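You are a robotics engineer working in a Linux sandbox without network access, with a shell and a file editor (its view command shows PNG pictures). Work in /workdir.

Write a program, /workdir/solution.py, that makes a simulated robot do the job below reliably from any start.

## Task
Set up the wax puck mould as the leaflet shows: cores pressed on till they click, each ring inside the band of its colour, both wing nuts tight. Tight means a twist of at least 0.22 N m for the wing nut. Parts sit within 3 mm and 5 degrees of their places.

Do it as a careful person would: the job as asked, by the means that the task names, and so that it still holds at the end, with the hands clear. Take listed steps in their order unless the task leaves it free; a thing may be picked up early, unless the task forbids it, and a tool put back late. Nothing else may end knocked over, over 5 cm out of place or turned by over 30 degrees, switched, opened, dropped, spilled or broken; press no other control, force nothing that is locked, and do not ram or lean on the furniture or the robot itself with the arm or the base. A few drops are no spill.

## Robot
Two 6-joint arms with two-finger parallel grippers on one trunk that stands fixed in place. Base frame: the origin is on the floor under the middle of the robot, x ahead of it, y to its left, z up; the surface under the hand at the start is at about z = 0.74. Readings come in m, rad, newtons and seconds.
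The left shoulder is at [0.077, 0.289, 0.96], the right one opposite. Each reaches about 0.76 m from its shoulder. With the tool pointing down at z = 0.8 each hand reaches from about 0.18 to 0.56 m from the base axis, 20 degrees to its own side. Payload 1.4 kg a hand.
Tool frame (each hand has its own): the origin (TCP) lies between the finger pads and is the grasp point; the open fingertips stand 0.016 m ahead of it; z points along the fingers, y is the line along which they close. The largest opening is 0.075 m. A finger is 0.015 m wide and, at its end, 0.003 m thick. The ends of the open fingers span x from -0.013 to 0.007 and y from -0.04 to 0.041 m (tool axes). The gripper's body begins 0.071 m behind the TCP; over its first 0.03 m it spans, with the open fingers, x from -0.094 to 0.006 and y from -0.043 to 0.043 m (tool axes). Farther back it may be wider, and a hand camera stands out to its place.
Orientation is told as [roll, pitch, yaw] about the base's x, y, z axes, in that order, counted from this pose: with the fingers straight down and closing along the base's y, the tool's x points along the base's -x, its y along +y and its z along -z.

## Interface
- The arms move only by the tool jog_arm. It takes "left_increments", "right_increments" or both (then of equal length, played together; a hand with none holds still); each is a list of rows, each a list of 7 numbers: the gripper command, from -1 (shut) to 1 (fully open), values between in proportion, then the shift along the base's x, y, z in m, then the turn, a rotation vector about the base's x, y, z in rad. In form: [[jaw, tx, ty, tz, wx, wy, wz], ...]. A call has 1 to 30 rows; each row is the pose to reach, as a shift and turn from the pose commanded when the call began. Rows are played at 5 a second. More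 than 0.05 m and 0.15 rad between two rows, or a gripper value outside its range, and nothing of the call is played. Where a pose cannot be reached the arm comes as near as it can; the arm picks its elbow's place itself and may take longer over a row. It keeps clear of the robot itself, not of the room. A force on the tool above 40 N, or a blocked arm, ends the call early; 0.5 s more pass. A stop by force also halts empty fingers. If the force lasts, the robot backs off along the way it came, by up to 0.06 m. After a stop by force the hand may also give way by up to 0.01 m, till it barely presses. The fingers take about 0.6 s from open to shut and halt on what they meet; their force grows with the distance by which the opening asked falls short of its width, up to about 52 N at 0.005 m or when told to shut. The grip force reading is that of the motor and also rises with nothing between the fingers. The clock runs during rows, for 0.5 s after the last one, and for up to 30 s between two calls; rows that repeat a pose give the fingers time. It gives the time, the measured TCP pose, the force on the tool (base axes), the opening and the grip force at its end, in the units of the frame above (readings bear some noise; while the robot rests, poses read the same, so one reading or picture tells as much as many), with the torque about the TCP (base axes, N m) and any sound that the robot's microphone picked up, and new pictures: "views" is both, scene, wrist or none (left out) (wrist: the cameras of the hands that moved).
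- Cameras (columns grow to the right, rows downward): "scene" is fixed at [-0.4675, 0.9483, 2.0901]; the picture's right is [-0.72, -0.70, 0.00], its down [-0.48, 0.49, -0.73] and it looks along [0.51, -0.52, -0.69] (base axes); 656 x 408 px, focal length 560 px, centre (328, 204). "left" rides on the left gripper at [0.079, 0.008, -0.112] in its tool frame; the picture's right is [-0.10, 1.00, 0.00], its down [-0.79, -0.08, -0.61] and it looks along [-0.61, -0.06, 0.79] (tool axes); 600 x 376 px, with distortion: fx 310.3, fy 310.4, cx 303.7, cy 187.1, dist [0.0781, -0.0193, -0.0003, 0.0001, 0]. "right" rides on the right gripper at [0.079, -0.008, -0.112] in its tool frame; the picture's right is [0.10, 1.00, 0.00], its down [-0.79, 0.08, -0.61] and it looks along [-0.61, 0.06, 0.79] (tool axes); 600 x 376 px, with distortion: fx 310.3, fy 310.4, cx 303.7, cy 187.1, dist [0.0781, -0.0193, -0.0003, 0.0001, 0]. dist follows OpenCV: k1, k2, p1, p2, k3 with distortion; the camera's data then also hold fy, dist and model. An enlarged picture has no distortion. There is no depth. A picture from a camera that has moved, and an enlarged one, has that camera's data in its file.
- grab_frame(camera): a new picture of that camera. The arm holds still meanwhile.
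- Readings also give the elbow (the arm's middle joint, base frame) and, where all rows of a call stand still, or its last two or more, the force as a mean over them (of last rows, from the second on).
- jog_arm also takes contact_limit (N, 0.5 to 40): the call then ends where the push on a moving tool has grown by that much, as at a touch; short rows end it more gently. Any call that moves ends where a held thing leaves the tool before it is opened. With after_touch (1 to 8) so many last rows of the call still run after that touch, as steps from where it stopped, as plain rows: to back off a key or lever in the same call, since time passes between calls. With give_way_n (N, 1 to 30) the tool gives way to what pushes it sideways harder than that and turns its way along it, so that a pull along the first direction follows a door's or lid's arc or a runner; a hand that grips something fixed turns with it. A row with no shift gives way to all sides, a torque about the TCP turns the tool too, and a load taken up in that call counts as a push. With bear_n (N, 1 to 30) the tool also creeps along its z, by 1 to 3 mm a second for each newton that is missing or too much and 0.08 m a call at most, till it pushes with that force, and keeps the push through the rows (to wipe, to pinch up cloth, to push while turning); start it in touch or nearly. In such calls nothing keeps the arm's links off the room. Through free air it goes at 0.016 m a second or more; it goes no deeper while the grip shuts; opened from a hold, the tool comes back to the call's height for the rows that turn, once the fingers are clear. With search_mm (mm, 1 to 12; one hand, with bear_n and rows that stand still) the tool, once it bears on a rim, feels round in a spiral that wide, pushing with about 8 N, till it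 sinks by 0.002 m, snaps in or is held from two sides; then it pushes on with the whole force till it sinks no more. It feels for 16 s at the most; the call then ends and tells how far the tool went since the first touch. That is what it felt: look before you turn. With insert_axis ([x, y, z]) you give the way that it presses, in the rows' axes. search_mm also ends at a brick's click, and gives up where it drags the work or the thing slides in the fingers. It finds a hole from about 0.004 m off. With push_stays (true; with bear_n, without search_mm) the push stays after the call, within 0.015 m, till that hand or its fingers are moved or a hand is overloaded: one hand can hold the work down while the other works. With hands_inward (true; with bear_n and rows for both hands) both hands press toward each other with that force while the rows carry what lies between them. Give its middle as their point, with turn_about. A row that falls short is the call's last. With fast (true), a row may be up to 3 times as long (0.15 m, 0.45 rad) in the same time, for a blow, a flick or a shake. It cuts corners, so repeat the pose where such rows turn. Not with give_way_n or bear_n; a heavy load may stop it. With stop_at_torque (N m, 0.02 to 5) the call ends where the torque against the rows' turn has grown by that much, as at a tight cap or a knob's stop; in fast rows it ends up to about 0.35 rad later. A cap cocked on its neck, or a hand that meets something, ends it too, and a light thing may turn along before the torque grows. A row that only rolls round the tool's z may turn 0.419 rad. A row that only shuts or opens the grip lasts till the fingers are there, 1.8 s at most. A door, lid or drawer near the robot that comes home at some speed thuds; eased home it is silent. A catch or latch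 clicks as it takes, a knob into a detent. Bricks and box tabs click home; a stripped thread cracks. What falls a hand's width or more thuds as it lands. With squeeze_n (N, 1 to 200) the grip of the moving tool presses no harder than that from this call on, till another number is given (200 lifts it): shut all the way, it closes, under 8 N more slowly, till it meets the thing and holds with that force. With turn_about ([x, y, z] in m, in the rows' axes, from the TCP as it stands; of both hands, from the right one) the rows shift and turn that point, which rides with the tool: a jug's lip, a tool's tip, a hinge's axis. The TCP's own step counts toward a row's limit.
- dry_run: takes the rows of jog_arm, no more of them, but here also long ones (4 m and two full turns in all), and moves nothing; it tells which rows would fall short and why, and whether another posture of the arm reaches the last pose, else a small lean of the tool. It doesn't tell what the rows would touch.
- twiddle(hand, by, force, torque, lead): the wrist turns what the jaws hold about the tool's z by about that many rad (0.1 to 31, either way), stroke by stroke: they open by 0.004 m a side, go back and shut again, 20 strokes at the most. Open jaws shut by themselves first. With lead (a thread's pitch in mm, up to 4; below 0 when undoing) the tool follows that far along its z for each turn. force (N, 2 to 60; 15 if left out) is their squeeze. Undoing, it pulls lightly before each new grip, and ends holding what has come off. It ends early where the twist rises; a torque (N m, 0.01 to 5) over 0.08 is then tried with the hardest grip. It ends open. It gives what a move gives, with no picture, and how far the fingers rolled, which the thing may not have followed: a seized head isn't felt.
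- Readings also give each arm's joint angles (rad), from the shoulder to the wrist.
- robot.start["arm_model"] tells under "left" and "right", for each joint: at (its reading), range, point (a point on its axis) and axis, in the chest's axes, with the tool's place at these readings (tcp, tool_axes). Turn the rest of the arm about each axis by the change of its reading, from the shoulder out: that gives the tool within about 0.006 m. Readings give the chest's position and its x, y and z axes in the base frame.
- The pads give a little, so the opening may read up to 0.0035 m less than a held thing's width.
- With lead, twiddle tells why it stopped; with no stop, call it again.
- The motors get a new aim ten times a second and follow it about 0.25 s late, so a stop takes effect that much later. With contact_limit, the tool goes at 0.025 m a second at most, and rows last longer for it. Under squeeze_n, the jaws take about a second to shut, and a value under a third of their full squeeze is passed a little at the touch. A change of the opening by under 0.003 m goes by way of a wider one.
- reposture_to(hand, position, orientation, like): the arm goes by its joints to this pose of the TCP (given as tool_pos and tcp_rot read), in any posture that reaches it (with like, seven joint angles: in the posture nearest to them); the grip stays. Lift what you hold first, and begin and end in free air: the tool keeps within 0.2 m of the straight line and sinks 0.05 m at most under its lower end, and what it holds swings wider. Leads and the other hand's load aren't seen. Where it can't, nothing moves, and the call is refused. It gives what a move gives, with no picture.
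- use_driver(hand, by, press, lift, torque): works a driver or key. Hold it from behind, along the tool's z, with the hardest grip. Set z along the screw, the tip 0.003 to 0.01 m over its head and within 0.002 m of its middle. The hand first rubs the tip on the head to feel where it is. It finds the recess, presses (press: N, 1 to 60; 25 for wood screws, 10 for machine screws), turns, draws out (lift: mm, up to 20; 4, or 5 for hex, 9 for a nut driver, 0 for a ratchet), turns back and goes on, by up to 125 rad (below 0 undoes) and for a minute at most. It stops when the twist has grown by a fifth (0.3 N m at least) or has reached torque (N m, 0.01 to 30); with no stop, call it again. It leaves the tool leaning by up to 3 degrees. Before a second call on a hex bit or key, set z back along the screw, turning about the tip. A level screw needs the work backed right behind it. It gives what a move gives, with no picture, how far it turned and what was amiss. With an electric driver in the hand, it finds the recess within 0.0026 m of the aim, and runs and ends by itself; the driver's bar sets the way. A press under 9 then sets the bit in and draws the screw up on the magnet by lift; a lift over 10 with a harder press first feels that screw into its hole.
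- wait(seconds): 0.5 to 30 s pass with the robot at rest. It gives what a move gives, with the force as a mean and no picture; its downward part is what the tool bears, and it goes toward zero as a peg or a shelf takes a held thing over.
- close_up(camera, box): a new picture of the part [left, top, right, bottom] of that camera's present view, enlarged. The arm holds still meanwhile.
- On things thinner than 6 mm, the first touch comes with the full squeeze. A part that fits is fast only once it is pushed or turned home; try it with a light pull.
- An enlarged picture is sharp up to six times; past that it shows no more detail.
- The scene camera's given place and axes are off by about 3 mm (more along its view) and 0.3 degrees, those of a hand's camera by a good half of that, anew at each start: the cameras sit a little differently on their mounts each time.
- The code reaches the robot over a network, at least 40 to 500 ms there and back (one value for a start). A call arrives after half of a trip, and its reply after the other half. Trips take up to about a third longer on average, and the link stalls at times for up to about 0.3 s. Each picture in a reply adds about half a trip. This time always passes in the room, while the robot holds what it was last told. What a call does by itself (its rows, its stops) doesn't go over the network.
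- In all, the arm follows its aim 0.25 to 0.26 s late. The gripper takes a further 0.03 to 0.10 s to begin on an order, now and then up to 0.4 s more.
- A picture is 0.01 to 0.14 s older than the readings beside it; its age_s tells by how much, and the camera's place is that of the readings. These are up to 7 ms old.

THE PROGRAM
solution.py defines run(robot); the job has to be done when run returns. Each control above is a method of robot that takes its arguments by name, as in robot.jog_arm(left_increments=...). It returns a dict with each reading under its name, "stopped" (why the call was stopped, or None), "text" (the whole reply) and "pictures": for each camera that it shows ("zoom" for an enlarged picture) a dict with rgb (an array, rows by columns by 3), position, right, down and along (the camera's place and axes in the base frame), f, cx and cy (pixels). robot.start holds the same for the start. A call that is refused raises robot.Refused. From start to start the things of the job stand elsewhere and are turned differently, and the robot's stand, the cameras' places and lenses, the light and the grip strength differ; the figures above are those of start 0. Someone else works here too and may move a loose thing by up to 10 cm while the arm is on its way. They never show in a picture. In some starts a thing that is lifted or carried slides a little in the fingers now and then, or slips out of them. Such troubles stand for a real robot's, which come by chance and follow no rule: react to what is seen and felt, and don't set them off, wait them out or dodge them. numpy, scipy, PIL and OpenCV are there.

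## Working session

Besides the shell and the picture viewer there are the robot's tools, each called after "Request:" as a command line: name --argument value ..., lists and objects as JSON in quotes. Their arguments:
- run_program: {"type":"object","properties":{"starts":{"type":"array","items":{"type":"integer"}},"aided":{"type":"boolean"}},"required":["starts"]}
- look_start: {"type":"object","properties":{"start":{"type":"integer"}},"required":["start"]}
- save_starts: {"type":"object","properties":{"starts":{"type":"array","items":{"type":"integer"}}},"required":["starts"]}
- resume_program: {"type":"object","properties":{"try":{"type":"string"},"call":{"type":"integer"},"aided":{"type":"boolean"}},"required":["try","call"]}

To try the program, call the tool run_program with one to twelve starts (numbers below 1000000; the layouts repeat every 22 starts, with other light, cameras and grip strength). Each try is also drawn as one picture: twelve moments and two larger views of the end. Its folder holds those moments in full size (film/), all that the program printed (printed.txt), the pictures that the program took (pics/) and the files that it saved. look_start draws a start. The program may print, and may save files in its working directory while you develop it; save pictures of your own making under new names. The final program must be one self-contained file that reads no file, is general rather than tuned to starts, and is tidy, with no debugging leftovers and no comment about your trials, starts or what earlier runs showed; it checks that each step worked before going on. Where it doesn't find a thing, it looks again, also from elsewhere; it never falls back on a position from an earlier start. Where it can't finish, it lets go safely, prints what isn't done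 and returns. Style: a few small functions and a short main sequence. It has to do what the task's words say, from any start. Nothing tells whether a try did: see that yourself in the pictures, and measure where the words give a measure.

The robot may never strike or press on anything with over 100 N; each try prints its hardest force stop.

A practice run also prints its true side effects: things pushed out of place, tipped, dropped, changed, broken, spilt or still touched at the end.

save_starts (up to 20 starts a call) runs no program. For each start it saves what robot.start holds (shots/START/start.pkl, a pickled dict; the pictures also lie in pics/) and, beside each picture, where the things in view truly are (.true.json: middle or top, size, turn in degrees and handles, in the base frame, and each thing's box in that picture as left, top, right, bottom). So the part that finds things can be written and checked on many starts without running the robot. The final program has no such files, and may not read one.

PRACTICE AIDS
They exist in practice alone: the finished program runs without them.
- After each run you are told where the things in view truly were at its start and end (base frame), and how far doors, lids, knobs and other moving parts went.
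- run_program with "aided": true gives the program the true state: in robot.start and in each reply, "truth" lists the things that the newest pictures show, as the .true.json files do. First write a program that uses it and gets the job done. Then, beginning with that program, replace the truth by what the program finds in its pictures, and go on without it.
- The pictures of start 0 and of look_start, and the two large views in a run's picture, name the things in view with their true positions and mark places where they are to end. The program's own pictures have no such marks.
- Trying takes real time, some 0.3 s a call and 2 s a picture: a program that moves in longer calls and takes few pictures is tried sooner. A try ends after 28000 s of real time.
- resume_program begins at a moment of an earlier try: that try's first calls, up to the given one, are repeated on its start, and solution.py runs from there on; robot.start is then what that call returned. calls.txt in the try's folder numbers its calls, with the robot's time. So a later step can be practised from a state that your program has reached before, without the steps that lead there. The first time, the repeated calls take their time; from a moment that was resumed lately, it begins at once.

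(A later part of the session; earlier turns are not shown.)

```bash
cd /workdir && cat src/e_plan.py
```

```text
# ---------------------------------------------------------------- planning a move

LEANS = np.linspace(0, .98, 15)
SPINS = np.linspace(0, 2 * np.pi, 64, endpoint=False)
FIRST_TWIST = 8                    # steps of SPINS by which a nut is turned on before it is let go
TRUNK = grid([.108], spread(.4, .04), [.845], [.05])
CAMERA = np.array([(x, y, z) for x, z in ((62, -125), (96, -99), (110, -117)) for y in range(-25, 26, 10)]) * MM
AWKWARD = 5


class Bench:
    """The arms, and what is known of the things on the table."""

    def __init__(self, robot):
        self.arms = [Arm(robot, "left"), Arm(robot, "right")]
        self.first_views = [View(robot.start["pictures"][arm.name]) for arm in self.arms]
        self.base = self.carrying = None
        self.loose, self.fitted, self.board, self.tight = [], [], [], set()

    def seat(self, kind, at):
        return self.base @ shift([*at, kind.seat])

    def free_seats(self, kind):
        return [at for at in SEATS[kind] if (kind, at) not in self.fitted]

    def open_steps(self):
        return [kind for kind in SEATS if self.free_seats(kind)]

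    def cylinders(self, but, later=()):
        """Upright cylinders (x, y, top, radius) round all other things, with these later steps taken as done."""
        fitted = self.fitted + [(kind, at) for kind in later for at in SEATS[kind]]
        things = [Thing(BASE, self.base), *self.loose, *(Thing(kind, self.seat(kind, at)) for kind, at in fitted)]
        return np.vstack([thing.bulk() for thing in things if thing is not but] + self.board)


@dataclass
class Plan:
    """How to move a thing: the tool's pose on it, and the thing's poses where it is taken and left."""
    cost: float
    arm: Arm = None
    thing: Thing = None
    grasp: np.ndarray = None
    opening: float = None
    start: np.ndarray = None
    end: np.ndarray = None
    at: tuple = None               # its seat on the base; None if it is only put down

    @property
    def lean(self):
        return np.pi - tilt_of(self.grasp)


def finger_points(opening):
    """Points on the fingers and the gripper's body (tool frame)."""
    sections = (16, -7.5, 2.5), (2, -18, 4), (-12, -31, 6), (-26, -42, 11), (-38, -51, 16), (-50, -94, 21), (-71, -94, 21)
    return np.vstack([grid(np.linspace(back, 7.5, 5), side * (opening / 2 / MM + np.array([0, thick])), [z])
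                      for z, back, thick in sections for side in (1, -1)]) * MM


def clearance(points, cylinders):
    """The least distance of each set of points from upright cylinders."""
    xs, ys, zs = np.moveaxis(points, -1, 0).astype(np.float32, order="C")
    return np.min([np.maximum(np.sqrt((xs - x) ** 2 + (ys - y) ** 2) - radius, zs - top).min(-1)
                   for x, y, top, radius in np.float32(cylinders)], 0)


def efforts(arm, kind, poses, grasps, opening, cylinders):
    """How awkward each grasp (rows) is on a thing in each of these poses (columns); infinite out of reach."""
    tools, floor = poses @ grasps[:, None], kind.floor(poses[0])
    joints, slack = joints_for(arm.side, tools)
    likely = (slack > -.04) & (abs(joints[..., 5]) < 2.2) & (tools[..., 2, 2] < -.5) & (abs(tools[..., 2, 1]) < .5)
    cost, tools = np.full(likely.shape, np.inf), tools[likely]
    if likely.any():
        leeway = np.minimum(arm.leeway(tools), arm.leeway(up(.03) @ tools))
        apart = norm(cylinders[:, :2] - poses[0, :2, 3], axis=1)
        beside = (apart > .005) & (apart < .17) & (cylinders[:, 2] > floor + .006)
        fingers, camera = carried(tools, finger_points(opening)), carried(tools, CAMERA)
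        room = np.min([clearance(fingers, [*cylinders[beside], *TRUNK]), clearance(camera, [*cylinders, *TRUNK]),
                       camera[..., 2].min(1) - TABLE, fingers[:, -40:, 2].min(1) - TABLE], 0)
        cost[likely] = (np.where(leeway > .003, 2 * np.exp(-leeway / .012), np.inf) + abs(joints[likely, 4:]) @ [.4, .15]
                        + 8 * np.exp(-np.maximum(room, -.008) / .004) + 5 * abs(tools[:, 2, 1])
                        + 2 * np.maximum(floor - fingers[..., 2].min(1), 0) / MM)
    return cost


def holds(thing):
    """Sets of grasps on a thing: the tool's poses on it, the opening, how far each is askew, and its drawback."""
    kind = thing.kind
    if thing.lying:
        lean, rise = grid(np.outer([1, -1], np.r_[LEANS[9:], 1.25, 1.57, 1.9, 2.2]).ravel(), [-.012, 0, .008]).T
        yield up(rise) @ kind.side_grasp(lean), kind.width + .01, 0 * lean, 100 * abs(rise)
        return
    square = SPINS[:32] if kind is PLATE else [0], kind.width + .014
    for yaws, opening in [square] + [([-1, -.7, -.35, .35, .7, 1], .05)] * (kind is NUT):
        ways = grid(yaws, LEANS, [0, .009] if kind.height > .03 else [0], [0, 1])
        yaw, lean, rise, short = ways[(ways[:, 3] == 0) | (ways[:, 1] > .7) & (kind is not PLATE)].T
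        askew = yaw * (kind is NUT)                 # a nut that is gripped askew turns square in the jaws
        drawback = lean + 2 * lean ** 4 + 100 * rise + 3 * short + 1.5 * np.sqrt(abs(askew))
        yield up(rise) @ kind.grasp(yaw, lean, .2 * kind.width * short), opening, askew, drawback


def plans(arm, thing, cylinders, goal, at):
    """Ways for an arm to take a thing to its seat, or to a spot on the table."""
    kind = thing.kind
    starts = rested(thing.pose) @ turn(Z, SPINS[::32 if kind.oblong else 1])
    ends = goal @ turn(Z, SPINS[::32 if kind is PLATE else 1])
    for grasps, opening, askew, drawback in [] if thing.lying and at else holds(thing):
        taking = efforts(arm, kind, starts, grasps, opening, cylinders)
        if np.isfinite(taking.min()):
            leaving = efforts(arm, kind, ends, turn(Z, -askew) @ grasps, kind.width + .012, cylinders)
            if kind is NUT and at:
                leaving = np.maximum(leaving, np.roll(leaving, FIRST_TWIST, 1))
            total = taking.min(1) + leaving.min(1) + drawback
            k = total.argmin()
            yield Plan(total[k], arm, thing, grasps[k], opening, starts[taking[k].argmin()], ends[leaving[k].argmin()], at)


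def cheapest(options):
    return min(options, key=lambda plan: plan.cost, default=Plan(np.inf))


def best_plan(bench, thing, cylinders, goal, at=None, extra=0):
    plan = cheapest(plan for arm in bench.arms if extra < np.inf for plan in plans(arm, thing, cylinders, goal, at))
    return replace(plan, cost=plan.cost + extra)


def free_spots(bench, thing):
    """Poses on the open table for a thing, the handiest for both arms first."""
    spots = grid(np.arange(.27, .55, .03), spread(.5, .03), [TABLE])
    poses = (shift(spots)[:, None] @ turn(Z, SPINS[:32:8 if thing.kind is PLATE else 32])).reshape(-1, 4, 4)
    shape = Thing(thing.kind, np.eye(4)).bulk()
    room = clearance(carried(poses, shape[:, :3] * [1, 1, 0]), bench.cylinders(thing)) - shape[0, 3]
    return sorted(poses[room > .035], key=lambda pose: norm(place_of(pose)[:2] - [.33, 0]))


def detours(bench, thing, at):
    """First legs of ways to a seat by way of the table, each with the cost of the whole way."""
    kind, cylinders, spots = thing.kind, bench.cylinders(thing), free_spots(bench, thing)
    for spot in spots[::len(spots) // 20 + 1] if thing.lying else spots[:36:3]:
        onward = 2 + best_plan(bench, Thing(kind, spot), cylinders, bench.seat(kind, at), at).cost
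        yield best_plan(bench, thing, cylinders, spot, extra=onward)
        for yaw in SPINS[::16] if thing.lying else []:          # it may first be laid where it is easy to stand up
            laid = spot @ up(kind.radius) @ turn(Z, yaw) @ turn(Y, np.pi / 2) @ up(-kind.height / 2)
            standing_up = best_plan(bench, Thing(kind, laid), cylinders, spot, extra=2 + onward).cost
            yield best_plan(bench, thing, cylinders, laid, extra=standing_up)


def next_move(bench, kind):
    """Plans the next move for this kind of part: that of a fallen one, or else the hardest."""
    things, seats = [thing for thing in bench.loose if thing.kind is kind], bench.free_seats(kind)
    if not things:
        raise Failed(f"no loose {kind.name} is in sight")
    direct = [[best_plan(bench, thing, bench.cylinders(thing), bench.seat(kind, at), at) for at in seats] for thing in things]
    pairs = zip(*linear_sum_assignment([[min(plan.cost, 999) for plan in row] for row in direct]))
    row, column = max(pairs, key=lambda pair: (things[pair[0]].fallen, direct[pair[0]][pair[1]].cost))
    plan = direct[row][column]
    return plan if plan.cost < AWKWARD else cheapest([plan, *detours(bench, things[row], seats[column])])


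def shut_in(bench, thing):
    """Whether a thing would be awkward to take once the steps before its own are done."""
    later = list(SEATS)[:list(SEATS).index(thing.kind)]
    now, then = (best_plan(bench, thing, bench.cylinders(thing, steps), thing.pose).cost for steps in ((), later))
    return then > now + AWKWARD
```

```bash
cd /workdir && cat src/f_find.py
```

```text
# ---------------------------------------------------------------- finding things

def doubt(across, upward, tilt, yaw):
    """How far a pose may be off, given in mm and rad."""
    return [across * MM, across * MM, upward * MM, tilt, tilt, yaw]


def overviews(bench, attempt):
    """Enlarged pictures that cover the table, taken from a little elsewhere at each attempt."""
    views = []
    for arm in bench.arms:
        for x, lean in (.49, .25), (.42, .12), (.33, .03), (.21, 0):
            arm.opening = WIDE_OPEN
            arm.travel(shift([x, (.3 - .08 * np.sin(2 * attempt)) * arm.side, 1.01]) @ hand_frame(0, lean))
            views += [arm.look(box) for box in ([0, 0, 310, 194], [290, 0, 600, 194])]
        arm.park()
    return views


def find_base(views, kind=BASE):
    """The base's pose, in a list that is empty if it is not found; it may also be told by the plate on it."""
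    found = [thing for view in views for thing in sightings(view, kind, [BASE_TOP + kind.seat], doubt(12, 12, .06, .06))]
    return [levelled(up(BASE_TOP - thing.pose[2, 3]) @ thing.pose) for thing in likeliest(found)[:1]]


def viewpoints(arm, base):
    """Tool poses within reach from which the hand's camera sees the base from all sides."""
    for yaw, lean, distance in (0, .55, .24), (-.6, .4, .33), (-1.2, 0, .22), (0, -.15, .3), (.6, .1, .2), (1.2, .3, .3):
        steps = np.arange(25)
        eyes = place_of(arm.mount) + np.outer(distance + .003 * steps, [-.42, 0, .91])
        poses = shift(place_of(base)) @ hand_frame(arm.bearing(base) + yaw * .95 ** steps, lean + .03 * steps) @ shift(-eyes)
        poses[:, 2, 3] = np.maximum(poses[:, 2, 3], TRAVEL_HEIGHT)
        yield poses[np.argmax(arm.leeway(poses) > .006)]


def camera_mount(arm, view):
    """The camera's pose on the tool, from where it sees the open fingers."""
    fingers = locate(view, view.pose @ inv(arm.mounts_read[0]), finger_edges, doubt(2, 2, .002, .002))[0]
    return inv(fingers) @ view.pose


def calibrate(arm, base, slack):
    """Fits an arm's errors to views of the base, whose pose may be off by slack; returns the base's pose."""
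    def misfit(values):
        joints, seen, weights = map(np.array, zip(*sights))
        error, step = np.split(values * sizes, [-6])
        poses = true_tool_pose(arm.side, joints, error) @ arm.mount @ seen
        return np.r_[(step_between(nudged(base, step), poses)[:, None] @ weights).ravel(), values]

    sizes = np.r_[ERROR_SIZES, slack, slack, 0, 0, 0, 2 * slack]
    values, step, sights, mounts = 0 * sizes, np.zeros(6), [], []
    for pose in viewpoints(arm, base):
        arm.travel(pose)
        view = arm.look()
        seen = locate(view, nudged(base, step), band_edges, doubt(13, 13, .05, .05))[0]
        seen, share, information = locate(view, seen, band_edges, doubt(2, 4, .03, .03))
        mounts.append(camera_mount(arm, view))
        arm.mount = median_pose(mounts)
        if share > .55:
            covariance = inv(information) + np.diag(np.square(doubt(.5, .5, .001, .001)))
            sights.append((arm.joints + arm.lash, inv(view.pose) @ seen, np.linalg.cholesky(inv(covariance))))
            values = least_squares(misfit, values).x
            arm.error, step = np.split(values * sizes, [-6])
        debug('cal', round(share, 2), sights and round(norm(misfit(values)), 1))
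    debug(arm.error * 1000, step * 1000, step_between(arm.mount, np.array(mounts)) * 1000)
    arm.park()
    if len(sights) < 4 or norm(misfit(values)) > 15:
        arm.error = 0 * ERROR_SIZES
        raise Failed(f"the {arm.name} hand's views of the base don't agree")
    return nudged(base, step)


def get_bearings(bench, attempt):
    """Finds the base and calibrates both arms on it."""
    found = (not attempt and find_base(bench.first_views)) or find_base(overviews(bench, attempt))
    if not found:
        raise Failed("the base is not in sight")
    near, far = sorted(bench.arms, key=lambda arm: -arm.side * found[0][1, 3])
    bench.base = calibrate(far, calibrate(near, found[0], .05), 0)


def find_parts(bench, views, kind, mishap):
    """The loose parts of a kind; after a mishap they may have fallen anywhere."""
    wanted, feet = len(bench.free_seats(kind)), {kind.foot, TABLE if mishap else kind.foot}
    found = likeliest(thing for view in views for thing in sightings(view, kind, feet, doubt(2, 5, .01, .07))
                      if (abs(place_of(inv(bench.base) @ thing.pose))[:2] > [.115, .076]).any())
    known = [thing for thing in found if thing.score > .6]
    if mishap and len(known if kind is bench.open_steps()[0] else found) < wanted:
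        known += [Thing(kind, bench.seat(kind, at)) for at in SEATS[kind] if (kind, at) in bench.fitted]
        found = likeliest(found + [thing for view in views for thing in fallen_sightings(view, kind, known)])
    debug(kind.name, [(round(t.score, 2), place_of(t.pose).round(3).tolist(), *[round(tilt_of(t.pose), 2)] * t.fallen) for t in found[:6]])
    return found[:wanted]


def take_stock(bench, attempt):
    """Looks over the table for all that is left to fit, and after a mishap for the base too."""
    views = overviews(bench, attempt)
    for base in find_base(views, BASE if bench.free_seats(PLATE) else PLATE) if attempt else []:
        if norm(place_of(base - bench.base)) < .12:
            bench.base = base @ turn(Z, np.pi * (base[:3, 0] @ bench.base[:3, 0] < 0))
    bench.loose = [thing for kind in bench.open_steps() for thing in find_parts(bench, views, kind, attempt > 0)]
    bench.board = bench.board or [[*place_of(thing.pose), .045] for thing in bench.loose if thing.kind is DISC]


def see(arm, kind, pose, unsure, edges=None, loose=False):
    """A close look at a thing near a pose: where it is. A loose one is also sought at other tilts."""
    edges, unsure = edges or kind.edges, [*unsure[:5], unsure[5] if kind.oblong else .03]
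    view = arm.look_at(place_of(pose @ up(kind.height / 2)), 1.15 * max(kind.radius, kind.height / 2) + 3 * unsure[0])
    rough = locate(view, pose, edges, unsure)[0]
    seen, share, _ = locate(view, rough, edges, np.minimum(unsure, doubt(1, 1, .02, .05)))
    if loose and (share < (.3 if kind is PLATE else .6) or tilt_of(pose) > .08):
        other, better, _ = tumbled(view, kind, pose)
        seen, share = (other, better) if better > max(share + .03, .4) else (seen, share)
    debug_fit(arm, kind.name, view, pose, seen, share, edges)
    if share < .3:
        raise Failed(f"the {kind.name} is not where it was")
    return seen if kind.oblong else seen @ turn(Z, -yaw_of(inv(pose) @ seen))


def see_held(arm, kind, held):
    """Where a thing sits in the hand, given where it was last."""
    def edges(eye):
        outline = kind.edges(eye)
        x, y, z = carried(held, outline[:, :3]).T
        return outline[(abs(y) < kind.width / 2 - .0012) | (x > .009) | (z > .018) | (kind is PLATE)]

    if not arm.holds(kind):
        raise Failed(f"the {kind.name} is not in the hand")
    return inv(arm.pose) @ see(arm, kind, arm.pose @ held, doubt(2.5, 2.5, .04, .3 if kind is NUT else .05), edges)


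def mould_edges(fitted, eye):
    """The edges that tell where the base is: those of the plate once it is on, till then of the bands and rings."""
    def edges(kind, at):
        seat = np.array([*at, kind.seat])
        return kind.edges(eye - seat) + np.r_[seat, np.zeros(6)]

    if (PLATE, (0, 0)) in fitted:
        return edges(PLATE, (0, 0))
    outline = np.vstack([band_edges(eye)] + [edges(kind, at) for kind, at in fitted if kind in RINGS.values()])
    sight = eye - outline[:, :3]
    rays = outline[:, None, :3] + np.linspace(.003, .04, 12)[:, None] * (sight / sight[:, 2:])[:, None]
    parts = [(*at, kind.seat + kind.height, kind.radius) for kind, at in fitted]
    return outline[clearance(rays, parts) > -MM] if parts else outline


def see_mould(bench, arm):
    """Brings the base's pose up to date, as this arm sees it from here."""
    def edges(eye):
        outline = mould_edges(bench.fitted, eye)
        return outline[view.shows(carried(bench.base, outline[:, :3])) | (np.arange(len(outline)) % 20 == 0)]

    view = arm.look()
    seen, share, _ = locate(view, bench.base, edges, doubt(3, 2, .005, .01))
    if share < .45:
        rough = locate(view, bench.base, edges, doubt(8, 2, .005, .06))[0]
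        seen, share, _ = locate(view, rough, edges, doubt(3, 2, .005, .01))
    debug_fit(arm, 'mould', view, bench.base, seen, share, edges)
    if share < .35:
        raise Failed("the base is not where it was")
    bench.base = seen


def see_stud(bench, arm, at):
    """How far the top of a stud is from where the plate suggests (base's axes)."""
    top = guess = bench.base @ shift([*at, .053])
    view, across = arm.look_at(place_of(top) - .007 * Z, .02), 1.2
    for edges, below, least in [(washer_edges, .017, .35), (stud_edges, 0, .55)][(WASHER, at) not in bench.fitted:]:
        seen, share, _ = locate(view, guess @ up(-below), edges, doubt(across, .2, .001, .001))
        debug_fit(arm, 'stud', view, guess @ up(-below), seen, share, edges)
        if share > least:
            guess, across = seen @ up(below), .5
    return place_of(inv(top) @ guess)
```

```bash
cd /workdir && cat src/g_work.py src/h_nuts.py src/y_main.py src/z_dev.py; cat dev/mk.sh dev/ed.py
```

```text
# ---------------------------------------------------------------- moving parts

def approach(plan):
    """Brings the open hand over a thing and looks where it is; tells whether it lies as the plan expects."""
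    arm, thing = plan.arm, plan.thing
    arm.opening = plan.opening
    arm.travel(up(thing.kind.overlap + .022) @ plan.start @ plan.grasp)
    thing.pose = rested(see(arm, thing.kind, plan.start, doubt(5, 4, .01, .1), loose=True))
    return tilt_of(inv(plan.start) @ thing.pose) < .12


def pick(bench, plan):
    """Grips a thing and lifts it; returns where it sits in the hand."""
    arm, kind, pose = plan.arm, plan.thing.kind, plan.thing.pose
    arm.settle(up(kind.overlap + .005) @ pose @ plan.grasp, 2 * MM)
    for _ in range(3):
        arm.settle(up(.003) @ pose @ plan.grasp, MM)
        arm.push(pose @ plan.grasp, [0, 1.5 * (kind is WASHER)])
        seen = see(arm, kind, pose, doubt(1, 1, .005, .03))
        pose, held = rested(seen), inv(arm.pose) @ seen
        debug('  grasp miss', place_of(plan.grasp @ held) * 1000)
        if (abs(place_of(plan.grasp @ held)) < [.0015, .003, max(.002, kind.tips / 3)]).all():
            break
    arm.grip(0, kind.squeeze)
    bench.carrying, held[1, 3] = plan, 0
    held = see_held(arm, kind, held)
    arm.push(up([0, .03]) @ pose @ plan.grasp, [-kind.weight], held, .01)
    arm.aim = None
    return held


def let_go(bench, arm, kind):
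    bench.carrying = None
    arm.grip(kind.width + .012)
    arm.aim = None
    clear = up(kind.height + .012) @ arm.pose
    arm.go(clear, shift(-.04 * clear[:3, 2] * [1, 1, 0]) @ clear, pace=.012)


def put_down(bench, plan, spot, held):
    arm, kind = plan.arm, plan.thing.kind
    arm.travel(up(.025) @ spot @ inv(held))
    arm.go(up(.008) @ spot @ inv(held))
    arm.push(spot @ inv(held), [0, kind.weight + 1.5, kind.weight + .5], held)
    let_go(bench, arm, kind)
    plan.thing.pose = rested(see(arm, kind, spot, doubt(3, 3, .01, .1), loose=True))


def peck(arm, kind, aim, held, force):
    """Touches a held part down on its guide with a slight wiggle; returns its pose, less the guide's height."""
    heights = kind.entry + np.array([1.5, -3.5, -3.5, -3.5, -3.5]) * MM
    arm.push(up(heights) @ aim @ inv(held), [-1.5] + 4 * [force], held, .005, [0, 0, 1.5, -1.5, 0])
    return up(-kind.entry) @ arm.pose @ held


def slip_on(bench, plan, held):
    """Brings a held part over its seat and feels it onto its guide; returns the pose to press it to, and its hold."""
    arm, kind = plan.arm, plan.thing.kind
    on_base, drift = inv(bench.base) @ plan.end, np.zeros(3)
    arm.travel(up(kind.entry + .03 - .018 * plan.lean) @ plan.end @ inv(held))
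    for k in range(30):
        if k % 3 == 1 or k == 0:
            held = see_held(arm, kind, held)
            if kind is not PLATE:
                see_mould(bench, arm)
        if k == 0:
            on_base = shift(see_stud(bench, arm, plan.at) if plan.at in STUDS else drift) @ on_base
            arm.go(up(kind.entry + .006) @ bench.base @ on_base @ inv(held), pace=.005)
        spiral = kind.play * np.sqrt(max(k - 2, 0)) * turn(Z, 2.4 * k)[:3, 0] * [1 + plan.lean ** 2, 1, 1]
        spot = shift(turn(Z, arm.joints[0])[:3, :3] @ spiral) @ bench.base @ on_base
        miss = place_of(peck(arm, kind, shift(drift) @ spot, held, 1.5 + k / 20) - spot)
        debug('  peck', k, *[(turn(Z, -arm.bearing(spot))[:3, :3] @ v * 1000).round(1) for v in (place_of(spot - bench.base @ on_base), miss + place_of(spot - bench.base @ on_base))])
        if miss[2] < -.003:
            return shift(drift) @ spot, held
        drift -= .6 * miss * [1, 1, 0]
    raise Failed(f"the {kind.name} does not go on")


def press_home(arm, kind, aim, held):
    arm.push(aim @ inv(held), [1, kind.weight + 1.5], held)
    if kind is CORE:
        for force in 4, 7, 11, 15:
            if "snap" not in arm.sound:
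                with suppress(Failed):
                    arm.push(aim @ inv(held), [force], held, .012)
        if "snap" not in arm.sound:
            raise Failed("the core does not click")
    if kind is NUT:
        turning = [arm.station(aim @ turn(Z, -angle) @ inv(held)) for angle in SPINS[1:FIRST_TWIST + 1]]
        arm.play(arm.way(turning + arm.strain(held, -2 * Z), .01), True)
        aim = aim @ turn(Z, -SPINS[FIRST_TWIST])
    debug('  pressed', step_between(aim, arm.pose @ held) * 1000)
    arm.push(aim @ inv(held), [kind.weight + .3], held, .012)


def check_seated(bench, arm, thing, at):
    """Looks whether a part sits in its place, and if so counts it as fitted."""
    kind = thing.kind
    if kind is not PLATE:
        see_mould(bench, arm)
    off = inv(bench.seat(kind, at)) @ see(arm, kind, thing.pose, doubt(1.5, 2, .02, 1 if kind is NUT else .02))
    debug('  seated', place_of(off) * 1000, round(tilt_of(off), 3))
    if max(norm(off[:2, 3]), off[2, 3]) > .004 or tilt_of(off) > .08:
        raise Failed(f"the {kind.name} does not sit in its place")
    bench.loose.remove(thing)
    bench.fitted.append((kind, at))


def move(bench, plan):
    """Carries out a plan and checks the outcome. If the thing lies otherwise than planned for, that is only noted."""
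    if np.isinf(plan.cost):
        raise Failed("a part or its place is out of reach")
    arm, thing, kind = plan.arm, plan.thing, plan.thing.kind
    debug('MOVE', kind.name, arm.name, plan.at, 'cost %.1f lean %.2f' % (plan.cost, plan.lean), place_of(plan.start), '#%d' % (len(arm.robot.LOG) - 1))
    bench.arms[arm.side > 0].park()
    if kind is PLATE and plan.at and not thing.fallen:              # once held, it hides the base from the camera
        on_base = inv(bench.base) @ plan.end
        arm.travel(up(.03) @ plan.end @ plan.grasp @ shift(.05 * plan.lean * (X - Z)))
        see_mould(bench, arm)
        plan.end = bench.base @ on_base
    if not approach(plan):
        return
    for at in bench.free_seats(kind):
        if kind is not CORE and norm(place_of(thing.pose - bench.seat(kind, at))[:2]) < .008:
            with suppress(Failed):
                return check_seated(bench, arm, thing, at)
    held = pick(bench, plan)
    if not plan.at:
        return put_down(bench, plan, plan.end, held)
    aim, held = slip_on(bench, plan, held)
    bench.carrying = None
    press_home(arm, kind, aim, held)
    let_go(bench, arm, kind)
    thing.pose = bench.seat(kind, plan.at)
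    check_seated(bench, arm, thing, plan.at)


def free_hands(bench):
    """Puts back what a hand still holds and draws both hands back."""
    plan, bench.carrying = bench.carrying, None
    if plan and plan.arm.holds(plan.thing.kind):
        put_down(bench, plan, plan.start, inv(plan.grasp))
    for arm in bench.arms:
        if arm.opening < .025:
            arm.grip(max(arm.read("finger_gap") + .012, .028))
        arm.park()


def make_room(bench):
    for thing in bench.loose:
        if shut_in(bench, thing):
            move(bench, cheapest(best_plan(bench, thing, bench.cylinders(thing), spot) for spot in free_spots(bench, thing)[:4]))


def assemble(bench):
    for _ in range(60):
        if not bench.open_steps():
            return
        move(bench, next_move(bench, bench.open_steps()[0]))
    raise Failed("the parts keep lying otherwise than they look")


# ---------------------------------------------------------------- tightening the nuts
# The half-open fingers stand on either side of the hub and push the wings round, like a slotted key.

ROLL = 1.87
TWIST = .45                        # N m at the wrist, whose own friction takes a part of it


def key_pose(arm, nut, floor, roll):
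    """The tool's pose round a nut's hub at this roll of the wrist, leaning no more than the reach asks for."""
    frames = hand_frame(arm.bearing(nut), np.arange(0, .7, .01)) @ turn(Z, -roll)
    tools = shift(place_of(nut) + .006 * Z) @ frames @ shift(np.outer(np.clip(.01 * frames[:, 2, 0], -.003, .003), X))
    lowest = carried(tools, grid([-.0075, .0075], [-.0105, .0105], [.016]))[..., 2].min(1)
    tools = tools @ up((max(floor + .001, nut[2, 3] - .002) - lowest) / frames[:, 2, 2])
    return tools[np.argmax(np.minimum(arm.leeway(tools), .005))]


def wind(arm, nut, floor):
    """Rolls the wrist to its end, in small steps once the nut resists; tells if the nut withstood the full twist."""
    def rolled():
        return np.arctan2(*(turn(Z, arm.bearing(nut))[:3, 1] @ arm.pose[:3, :2] * [-1, 1]))

    roll, resists = rolled(), False
    for _ in range(30):
        rolls = [roll - .05] if resists else np.linspace(roll, -ROLL, 9)[1:]
        keys = np.array([key_pose(arm, nut, floor, roll) @ up(.002) for roll in rolls])
        with suppress(Failed):
            arm.play(arm.way(arm.joints_to(keys)[0], .03), True, stop_at_torque=.4)
        twist, stop = arm.read("torque") @ -arm.pose[:3, 2], arm.reply["stopped"] or ""
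        debug('  turned', round(rolls[-1], 2), round(rolled(), 2), round(twist, 2))
        if stop and "torque" not in stop and "left the tool" not in stop:
            raise Failed(stop)
        roll, resists = rolled() if stop else rolls[-1], "torque" in stop or twist > .12
        if twist > TWIST or roll < .15 - ROLL:
            break
    return twist > TWIST


def stroke(arm, nut, floor):
    """Turns a nut by up to half a turn; returns its pose then, and whether it is tight."""
    def wings(nut):
        return wrapped(yaw_of(nut) - arm.bearing(nut) - .55, np.pi) + .55

    roll = wings(nut)
    rows = arm.way([arm.station(key_pose(arm, nut, floor, min(roll, ROLL)) @ up(-.028))], .1, .39)
    arm.play(np.vstack([rows, rows[-1]]), fast=True)
    nut = levelled(see(arm, NUT, nut, doubt(1.2, 1.5, .003, 1)))
    key = key_pose(arm, nut, floor, min(roll + wrapped(wings(nut) - roll, np.pi), ROLL))
    arm.go(key @ up(-.018), key, pace=.008)
    if norm(place_of(arm.pose - key)) > .005:
        arm.go(key)
    debug('  key', round(roll, 2), 'tilt', round(np.pi - tilt_of(key), 2), (step_between(key, arm.pose)[:3] * 1000).round(1), 'height', round((nut[2, 3] - floor) * 1000, 1))
    if norm(place_of(arm.pose - key)) > .009:
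        raise Failed("the fingers do not get round the nut")
    arm.grip(.018)
    tight = wind(arm, nut, floor) and nut[2, 3] - floor < .004
    nut = shift(place_of(nut)) @ turn(Z, arm.bearing(nut) + arm.joints[5] + .4)
    arm.aim, arm.opening = None, .028
    arm.go(arm.pose @ up(-.028))
    return nut, tight


def tighten(bench, at):
    """Turns a nut till it is down on its washer and withstands the full twist."""
    floor = bench.seat(WASHER, at) @ up(WASHER.height)
    arm, other = sorted(bench.arms, key=lambda arm: -arm.side * floor[1, 3])
    debug('TIGHTEN', at, arm.name, '#%d' % (len(arm.robot.LOG) - 1))
    other.park()
    arm.opening = .028
    arm.travel(key_pose(arm, floor, floor[2, 3], 0) @ up(-.045))
    see_mould(bench, arm)
    floor = bench.seat(WASHER, at) @ up(WASHER.height)
    bench.fitted.remove((NUT, at))
    nut = levelled(see(arm, NUT, floor @ up(.004), doubt(2, 3, .003, 1)))
    bench.fitted.append((NUT, at))
    for _ in range(24):
        nut, tight = stroke(arm, nut, floor[2, 3])
        if tight:
            return bench.tight.add(at)
    raise Failed("a wing nut does not get tight")


# ---------------------------------------------------------------- the job

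PATIENCE = 7                       # setbacks in a row, with no step done between them


def left_to_do(bench):
    parts = [f"{len(bench.free_seats(kind))} x {kind.name} not fitted" for kind in SEATS if bench.free_seats(kind)]
    return parts + [f"{len(STUDS) - len(bench.tight)} x wing nut not tight"] * (len(bench.tight) < len(STUDS))


def run(robot):
    bench, setbacks = Bench(robot), []
    while setbacks.count(left_to_do(bench)) < PATIENCE:
        try:
            free_hands(bench)
            if bench.base is None:
                get_bearings(bench, len(setbacks))
            take_stock(bench, len(setbacks))
            make_room(bench)
            assemble(bench)
            for at in *STUDS, STUDS[0]:
                tighten(bench, at)
            free_hands(bench)
            return print("The mould is set up.")
        except (Failed, robot.Refused) as trouble:
            print("Setback:", trouble)
            setbacks.append(left_to_do(bench))
    print("Not done:", ", ".join(left_to_do(bench)))
    with suppress(Failed, robot.Refused):
        free_hands(bench)

# ---- development only
import pickle, time, builtins, traceback, resource
cv2.setNumThreads(1)
np.set_printoptions(precision=3,suppress=True,linewidth=200,legacy='1.25')
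T0=time.time(); LIMIT=55
class Logged:
    def __init__(s,robot):
        s._r=robot; s.start=robot.start; s.Refused=robot.Refused; s.LOG=[]; s._log('start',{},robot.start); s.truth=robot.start.get('truth')
    def _log(s,name,kw,rep):
        d={k:v for k,v in rep.items() if k!='pictures'}
        if rep.get('pictures'): d['pics']={c:{**p,'rgb':cv2.imencode('.jpg',p['rgb'],[cv2.IMWRITE_JPEG_QUALITY,97,cv2.IMWRITE_JPEG_SAMPLING_FACTOR,cv2.IMWRITE_JPEG_SAMPLING_FACTOR_444])[1]} for c,p in rep['pictures'].items()}
        if rep.get('truth'): s.truth=rep['truth']
        s.LOG.append((name,kw,d))
    def note(s,**kw): s.LOG[-1][2].setdefault('note',{}).update(kw)
    def save(s): pickle.dump(s.LOG,open('log.pkl','wb'))
    def __getattr__(s,name):
        def f(**kw):
            if time.time()-T0>LIMIT*60 or len(s.LOG)>1600: raise RuntimeError('dev guard')
            rep=getattr(s._r,name)(**kw); s._log(name,kw,rep)
            if rep.get('stopped'): debug('  #%d stopped:'%(len(s.LOG)-1),rep['stopped'])
            if rep.get('heard'): debug('  #%d heard'%(len(s.LOG)-1),rep['heard'])
            return rep
        return f
_look=Arm.look
def _look2(self,*a,**k):
    v=_look(self,*a,**k); self.robot.note(pose=v.pose.copy(),tool=self.pose,arm=self.name,joints=self.joints,error=self.error.copy(),args=a); return v
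Arm.look=_look2
_dbg=open('debug.txt','w',buffering=1)
def print(*a): builtins.print('#%d'%(len(ROBOT.LOG)-1),*a); debug('#%d'%(len(ROBOT.LOG)-1),*a)
def debug(*a): builtins.print(*a,file=_dbg)
def debug_fit(arm,name,view,guess,fit,share,edges):
    arm.robot.note(kind=name,fit=fit,guess=guess,share=share,outline=outline_of(edges,view,fit))
    debug('  #%d see %s %.2f'%(len(arm.robot.LOG)-1,name,share),(step_between(guess,fit)*1000).round(1))
def state_of(b):
    return dict(arms=[{k:v for k,v in vars(a).items() if k not in('robot','reply','whole')} for a in b.arms],base=b.base,board=b.board,loose=[(t.kind.name,t.pose) for t in b.loose],fitted=[(k.name,at) for k,at in b.fitted])
def _keep(f):
    def g(bench,*a): ROBOT.note(state=pickle.dumps(state_of(bench))); return f(bench,*a)
    return g
move,tighten,take_stock=_keep(move),_keep(tighten),_keep(take_stock)
_run=run
def run(robot):
    global ROBOT
    ROBOT=Logged(robot); t=time.process_time()
    try: (globals().get('go') or _run)(ROBOT)
    finally: ROBOT.save(); debug('cpu',round(time.process_time()-t),resource.getrusage(0).ru_maxrss//1000)
def restore(robot,run,call):
    L=pickle.load(open(f'/workdir/runs/{run}/log.pkl','rb')); st=pickle.loads(L[call][2]['note']['state'])
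    robot.start={**L[0][2],'pictures':{c:{**p,'rgb':cv2.imdecode(p['rgb'],1)} for c,p in L[0][2]['pics'].items()}}
    b=Bench(robot); rep=robot.wait(seconds=.5); K={k.name:k for k in SEATS}
    for a,s in zip(b.arms,st['arms']): vars(a).update(s); a.reply=rep; a.joints=joints_for(a.side,a.reading())[0]
    b.base,b.board,b.loose,b.fitted=st['base'],st['board'],[Thing(K[n],p) for n,p in st['loose']],[(K[n],at) for n,at in st['fitted']]
    return b
cd /workdir; cat src/[a-y]_*.py src/z_dev.py ${1:+dev/$1.py} > solution.py
def ed(f,*pairs):
    p='/workdir/src/'+f+'.py'; s=open(p).read()
    for a,b in zip(pairs[::2],pairs[1::2]):
        assert s.count(a)==1,(f,s.count(a),a)
        s=s.replace(a,b)
    open(p,'w').write(s)
def fn(f,name,new):
    """replace a top-level function or a method"""
    import re
    p='/workdir/src/'+f+'.py'; s=open(p).read()
    m=re.search(r'^( *)def %s\(.*\n(?:(?:\1 +.*)?\n)*'%name,s,re.M); assert m,name
    tail=m.group(0)[len(m.group(0).rstrip('\n')):]
    open(p,'w').write(s[:m.start()]+(new.strip('\n')+tail if new else '')+s[m.end():])
```

```bash
cd /workdir/dev && cat seg.sh pv.py sm.py off.py; ls /workdir/runs | tail -12; python3 sm.py 033
```

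```text
# seg.sh run from to : debug lines between call numbers
awk -v a=$2 -v b=$3 '{ if (match($0,/#[0-9]+/)) n=substr($0,RSTART+1,RLENGTH-1)+0 } n>=a && n<=b' /workdir/runs/$1/debug.txt | sed 's/; the commanded pose is now the measured one//' | cut -c1-${4:-190}
from off import *
# pv.py cols scale run:k,k,k ...
ims=[]
for a in sys.argv[3:]:
    run,ks=a.split(':'); L=load(run)
    for k in ks.split(','):
        dots=not k.endswith('n'); k=int(k.rstrip('n'))
        v=view_of(L[k][2]); im=v.rgb
        if dots and 'fit' in v.note: im=overlay(v,v.note['fit'],v.note['outline'])
        im=im.astype(np.uint8); cv2.putText(im,run[4:]+' %d'%k,(3,14),0,.5,(255,255,0)); ims.append(im)
show(ims,int(sys.argv[1]),float(sys.argv[2]))
import sys,glob,re
for a in sys.argv[1:]:
  for r in sorted(glob.glob(f'/workdir/runs/{a}*/debug.txt')):
    out=[]; t=open(r).read()
    for blk in re.split(r'^(?=MOVE|TIGHTEN)',t,flags=re.M)[1:]:
        h=blk.split('\n')[0]; n=h.split()[-1]
        if h[0]=='M':
            m=re.match(r'MOVE (.*) (left|right) (.*) cost (\S+) lean (\S+)',h); s='%s%s%s%s:%d'%(m[1][:2],m[2][0].upper(),'*' if m[3]=='None' else '',m[5][1:3],blk.count('peck'))
        else: s='T%d'%blk.count('  key')
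        if 'Setback' in blk: s+='!'+n
        out.append(s)
    print(r.split('/')[-2],' '.join(out),t.strip().split('\n')[-1][:8])
# offline helpers: from off import *
import glob,sys
for _f in sorted(glob.glob('/workdir/src/[a-y]_*.py')): exec(compile(open(_f).read(),_f,'exec'))
import pickle,time
from vis0 import show
np.set_printoptions(precision=2,suppress=True,linewidth=200)
def load(run):
    r=sorted(glob.glob(f'/workdir/runs/{run}*/log.pkl'))[0] if '_' not in run else f'/workdir/runs/{run}/log.pkl'
    return pickle.load(open(r,'rb'))
def view_of(d):
    p=dict(list(d['pics'].values())[0])
    if p['rgb'].ndim<3: p['rgb']=cv2.imdecode(p['rgb'],1)
    v=View(p); v.note=d.get('note',{})
    if 'pose' in v.note: v.pose=v.note['pose']
    return v
def rect(v,T,w,h,res):
    g=grid(-np.arange(-h/2,h/2,res),np.arange(-w/2,w/2,res),[0])[:,[1,0,2]]
    return sample(v.rgb,v.pixels(carried(T,g)),0).reshape(len(np.arange(-h/2,h/2,res)),-1,3).copy()
def overlay(v,pose,outline,im=None,col=(255,0,255)):
    im=v.rgb.copy() if im is None else im
    for q in v.pixels(carried(pose,outline[:,:3])): cv2.circle(im,(int(q[0]*16),int(q[1]*16)),14,col,-1,cv2.LINE_8,4)
    return im
def rd(d,n='left'):
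    spin = Rotation.from_euler("xyz", d[n+"_tcp_rot"]).as_rotvec()
    return shift(d[n+"_tool_pos"]) @ turn(spin) @ DOWN
def raw(d):
    p=dict(list(d['pics'].values())[0])
    if p['rgb'].ndim<3: p['rgb']=cv2.imdecode(p['rgb'],1)
    return View(p)
KINDS_={k.name:k for k in [*SEATS,BASE]}
def pics(L,ks,cols=3,sc=1,dots=True):
    ims=[]
    for k in ks:
        if 'pics' not in L[k][2]: continue
        v=view_of(L[k][2]); im=v.rgb
        if dots and 'fit' in v.note: im=overlay(v,v.note['fit'],v.note['outline'])
        im=im.astype(np.uint8); cv2.putText(im,str(k),(3,14),0,.5,(255,255,0)); ims.append(im)
    show(ims,cols,sc)
032_start7
032_start9
033_start22
033_start27
033_start32
033_start33
033_start35
033_start36
033_start37
033_start39
033_start40
033_start42
033_start22 diL.4:3 diR.5:3 diL.4:1 diL.2:4 coR.7:6!#165 coR.4:1 coR.6:1 coR.2:1 coR.0:2 orL.7:6 orL.4:6 teR.4:3 teL.4:7 clR.5:1 waR.4:1 waR.0:1 wiL.3:2 wiR.0:1 T13 T13 T1 cpu 266 
033_start27 wiR*.8:0 diL.7:2 diL.5:3 diL.4:3 diL.3:1 coL.7:1 coR.5:1 coR.4:2 coR.3:2 orL.7:2 orL.3:3 teL.9:2 teL.5:1 clR.7:1 waL.4:2 waR.3:1 wiL.4:0!#455 wiL.4:2 wiR.3:1 T13 T13 T1 cpu 101 
033_start32 diR.5:3 diL.0:1 diR.2:2 diR.0:1 coR.4:3 coR.4:1 coR.0:2 coR.0:3 orL.6:1 orL.4:3 teR.7:2 teL.2:1 clR.4:1 waR.4:0!#380 waR.4:0!#417 waR.4:0!#452 waR.4:0!#485 waR.4:0!#519 waL*.9:0 waL.5:0!#554 waL*.9:0 waL.7:0 waL*.9:0!#587 cpu 1164
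033_start33 diR.9:2 diR.9:3 diL.9:1 diL.7:2 coR.9:3 coR.8:1 coR.5:1 coR.7:3 orR.9:2 orL.7:7 teL.9:1 teR.5:1 clR.7:1 waL.7:1 waR.7:1 wiL.8:2 wiR.7:1 T2!#479 T14!#522 T9 T2!#754 T7 T2!#858 T6 T1!#955 T3 T2!#1028 T10 T1!#1158 T4 T1!#1232 T1 cpu 149 
033_start35 waR*.6:0 diR.5:3 diL.4:3 diL.4:3 diL.0:2 coR.4:3 coR.3:1 coR.2:3 coR.0:1 orL.6:7 orL.2:4 teL.5:8 teL.4:8 clR.3:1 waR.0:1 waL.2:1 wiR.4:7 wiR.0:1 T13 T13 T1 cpu 78 3
033_start36 diL.4:3 diL.0:1 diL.3:0!#98 diL.3:1 diL.0:1 coR.5:1 coL.4:1 coL.1:2 coR.3:1 orL.7:3 orL.6:7 teL.2:3!#340 teL.4:11 clR.5:1 waR.2:1 waL.2:1 wiL.7:0!#517 wiL.0:0!#569 wiR.3:2 wiL.2:0!#657 wiL.2:0!#765 cpu 420 
033_start37 diL.7:2 diL.4:1!#90 diL.4:0 diL.4:3 diL.0:1 coR.6:1 coL.4:3 coR.3:3 coL.2:1 orR.5:4 orL.2:6 teL.5:0!#357 teL.8:6 teL.4:1 clR.4:1 waR.4:0!#460 waL.9:0 waL*.2:0 waL.7:0 waL.9:0 waL*.5:0 waL*.2:0 waL*.7:0 waL*.2:0 waL.7:0 waL*.2:0 waL.0:0!#525 waR*.5:0!#555 waR*.5:0!#584 waR*.5:0!#613 waR*.5:0 waL*.6:0!#644 waR*.5:0!#674 cpu 1200
033_start39 diL.0:0!#54 diL.0:1 diL.0:1 diL.0:0!#137 diL.0:2 diL.0:3 coR*.7:0 coL.0:3 coR.7:1 coR.4:2 coL.3:3 orL.7:2 orL.2:1 teL.7:3 teL.4:7 clR.7:2 waL.4:1 waR.4:1 wiR.4:1 wiL.0:1 T13 T13 T1 cpu 369 
033_start40 diL.3:0!#54 diL.5:0!#95 diL.4:3 diL.2:1 diL.1:1 diL.0:1 coR.5:1 coL.4:1 coR.3:2 coL.2:2 orL.6:6 orL.2:2 teL.4:3 teL.1:5 clR.5:1 waR.3:1 waL.0:2 wiL.3:1 wiR.3:4 T13 T13 T1 cpu 125 
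033_start42 diL.4:0!#54 diR.0:1 diR.3:1 diL.4:3 diL.0:4 coR.1:1 coR.1:1 coR.0:1 coR.0:1 orL.4:5 orR.0:0!#307 orR.0:0!#337 orR.0:0!#371 orR.0:0!#407 orR.0:0!#440 orR.0:0 orR*.9:0 orL.9:0 orR.0:0!#484 orR.0:0!#519 cpu 276 
```

```bash
cd /workdir/dev && sh seg.sh 033_start37 380 560 220
```

```text
MOVE teal ring left (-0.041, 0.04) cost 2.4 lean 0.84 [0.718 0.311 0.742] #386
  #388 see teal ring 0.83 [-1.7  0.2  2.6 13.1 -9.9 -2. ]
  #392 see teal ring 0.90 [-0.6 -0.7  0.1 13.4 -5.9  3.2]
  grasp miss [-3.441 -1.087 -2.213]
  #396 see teal ring 0.90 [ 0.3 -0.1  0.9 13.4 -5.9  4.1]
  grasp miss [0.431 0.386 0.958]
  #398 see teal ring 0.84 [ 1.3  0.5  1.6  2.3 -2.2  0.5]
  #401 see teal ring 0.86 [-0.6  0.6 -0.7  0.9 -0.5 -0.1]
  #402 see mould 0.63 [-1.8  4.9  0.8 -4.9 -2.3  7.8]
  peck 0 [0. 0. 0.] [ 1.4  0.9 -1. ]
  #405 see teal ring 0.66 [-0.1 -0.2  0.5  1.5  0.8 -0.2]
  #406 see mould 0.71 [-1.6 -0.5 -0.6  0.4  3.3 -3.7]
  peck 1 [0. 0. 0.] [3.3 1.1 0.5]
  peck 2 [0. 0. 0.] [1.6 0.8 0.5]
  peck 3 [1.  0.8 0. ] [ 0.8  0.3 -0.1]
  #410 see teal ring 0.65 [-0.8 -0.3  0.2  1.6  2.  -0.1]
  #411 see mould 0.72 [-0.   1.2 -0.1  0.7  1.9  2.9]
  peck 4 [-2.4 -0.4  0. ] [-2.5 -0.3 -0.1]
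  peck 5 [ 2.5 -0.8  0. ] [-0.7  1.4 -7.4]
  pressed [ 1.93   1.665  0.348 -2.69  -5.925  4.098]
  #418 see mould 0.72 [ 0.7 -1.   1.8 -1.4 -3.8 -2.2]
  #419 see teal ring 0.68 [ 1.1 -1.   0.8 -1.2 -1.7  0.7]
  seated [-0.119 -0.522 -1.027] 0.002
MOVE teal ring left (0.041, -0.04) cost 0.9 lean 0.49 [0.608 0.434 0.744] #419
  #421 see teal ring 0.83 [-0.6  0.1  0.9 19.3 -8.7  2.9]
  #425 see teal ring 0.98 [-1.1  0.9 -0.1 18.9 -7.  15.9]
  grasp miss [0.144 0.965 1.432]
  #427 see teal ring 0.96 [-1.   0.4 -0.2 -2.2  6.2 -0.7]
  #430 see teal ring 0.97 [-0.9 -0.3 -0.3  0.4  0.5  0.3]
  #431 see mould 0.55 [ 2.8  2.1 -1.2  5.5 -7.7  5.7]
  peck 0 [0. 0. 0.] [-0.3  0.3 -7.6]
  pressed [-0.537  0.205 -1.165  1.367  2.505  3.523]
  #438 see mould 0.62 [-0.5  0.2  0.6 -0.1  2.2  0.1]
  #439 see teal ring 0.81 [-0.  -0.1  0.1 -0.3  5.2  0.3]
  seated [-0.398 -0.379 -0.455] 0.003
MOVE clamp plate right (0, 0) cost 0.9 lean 0.49 [ 0.585 -0.274  0.74 ] #439
  #442 see mould 0.70 [-0.1 -1.6 -1.  -0.6 -0.1 -6.1]
  #444 see clamp plate 0.47 [  0.4   2.6   1.1 -13.5  -5.    0.6]
  #448 see clamp plate 0.59 [ -0.4  -0.2  -0.  -13.7  -3.3   2.6]
  grasp miss [ 0.677 -0.664 -0.619]
  #450 see clamp plate 0.59 [-0.7 -0.3  0.5  0.1  2.9  1. ]
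  #453 see clamp plate 0.63 [ 0.3  0.1 -0.4  0.3  3.7 -0.5]
  peck 0 [0. 0. 0.] [-0.1 -0.5 -7.7]
  pressed [-0.72  -0.105 -0.688  1.233 -3.376 -2.816]
  #460 see clamp plate 0.70 [-0.5  0.5  0.2  0.   4.9 -1.8]
  seated [0.598 0.333 0.205] 0.005
MOVE washer right (-0.098, 0) cost 0.6 lean 0.42 [ 0.446 -0.436  0.739] #460
  #462 see washer 0.72 [ -1.5   1.4   3.9 -23.4   2.    2. ]
  #467 see washer 0.81 [ -0.9  -1.2  -0.2 -22.8   4.    3. ]
  grasp miss [ 2.694 -0.772  0.956]
  #471 see washer 0.78 [  0.1   0.1   0.3 -23.3   3.9   3.6]
  grasp miss [ 1.147  0.314 -1.404]
  #473 see washer 0.54 [-3.6  0.8  2.8 -4.3 13.3 -0.6]
  #475 stopped: stopped in row 8 (right hand): the held thing left the tool
#475 Setback: stopped in row 8 (right hand): the held thing left the tool
washer [(0.61, [0.459, -0.434, 0.738]), (0.57, [0.538, 0.154, 0.789], 0.96), (0.53, [0.426, 0.135, 0.798], 0.91), (0.52, [0.358, -0.137, 0.738]), (0.51, [0.51, 0.151, 0.795], 0.96), (0.47, [0.472, 0.157, 0.811], 0.92)]
wing nut [(0.62, [0.373, -0.309, 0.737]), (0.57, [0.425, -0.328, 0.738])]
MOVE washer left (0.098, 0) cost 6.2 lean 0.98 [0.538 0.154 0.789] #503
  #505 see washer 0.49 [   19.7   -26.1   -31.5 -2935.3  -544.9   376.7]
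MOVE washer left None cost 57.6 lean 1.25 [0.557 0.128 0.757] #505
  #507 see washer 0.49 [   3.5    3.8  -17.8 2471.2  360.6 -292.8]
MOVE washer left (0.098, 0) cost 61.2 lean 0.70 [0.561 0.132 0.739] #507
  #509 see washer 0.45 [  -1.5    3.2   16.9  441.   224.2 -110.6]
MOVE washer left (0.098, 0) cost 64.0 lean 0.98 [0.559 0.135 0.756] #509
  #511 see washer 0.48 [  -0.2   -9.9  -18.3  107.8  259.8 -132. ]
MOVE washer left None cost 70.6 lean 1.57 [0.559 0.125 0.738] #511
  #513 see washer 0.53 [   1.7    8.2   19.7 2697.7  792.    87.8]
MOVE washer left None cost 40.2 lean 2.20 [0.561 0.133 0.757] #513
  #516 see washer 0.46 [  -5.4    1.1  -13.4 1150.4 -123.5  105.2]
MOVE washer left None cost 9.7 lean 0.77 [0.555 0.135 0.744] #516
  #518 see washer 0.43 [  -3.6   -5.1  -10.  2636.   682.3  534.3]
MOVE washer left None cost 40.8 lean 2.20 [0.552 0.129 0.734] #518
  #521 see washer 0.51 [    4.4    -2.4     4.5 -1043.7  -227.6   -68.2]
MOVE washer left (0.098, 0) cost 61.1 lean 0.70 [0.556 0.127 0.739] #521
  #523 see washer 0.44 [    1.7     7.1    24.8 -2579.7  -485.6   169.3]
MOVE washer left None cost 33.1 lean 1.25 [0.558 0.134 0.763] #523
  #525 see washer 0.47 [ -10.5   19.6   -1.2 2298.6  499.9  -17.4]
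MOVE washer left (0.098, 0) cost 2.4 lean 0.00 [0.547 0.154 0.762] #525
  #528 see washer 0.03 [ 0.1 -5.1 -0.9 -2.8 -3.6 -5.3]
#528 Setback: the washer is not where it was
washer [(0.62, [0.655, -0.068, 0.802], 2.31), (0.58, [0.459, -0.434, 0.739]), (0.54, [0.359, -0.129, 0.74]), (0.51, [0.45, 0.092, 0.732], 1.17), (0.47, [0.488, 0.107, 0.744], 1.11), (0.46, [0.537, 0.114, 0.726], 1.19)]
wing nut [(0.58, [0.373, -0.308, 0.739]), (0.5, [0.426, -0.326, 0.737])]
MOVE washer right None cost 13.3 lean 1.57 [ 0.655 -0.068  0.802] #555
  #557 see washer 0.07 [ 2.3  7.  -0.  -1.3 -2.6 16.8]
#557 Setback: the washer is not where it was
washer [(0.62, [0.649, -0.053, 0.801], 2.33), (0.6, [0.459, -0.434, 0.738]), (0.59, [0.68, -0.021, 0.752], 0.8), (0.54, [0.418, 0.145, 0.808], 0.88), (0.54, [0.447, 0.106, 0.754], 0.91), (0.53, [0.359, -0.138, 0.738])]
wing nut [(0.62, [0.374, -0.309, 0.737]), (0.57, [0.424, -0.328, 0.74])]
```

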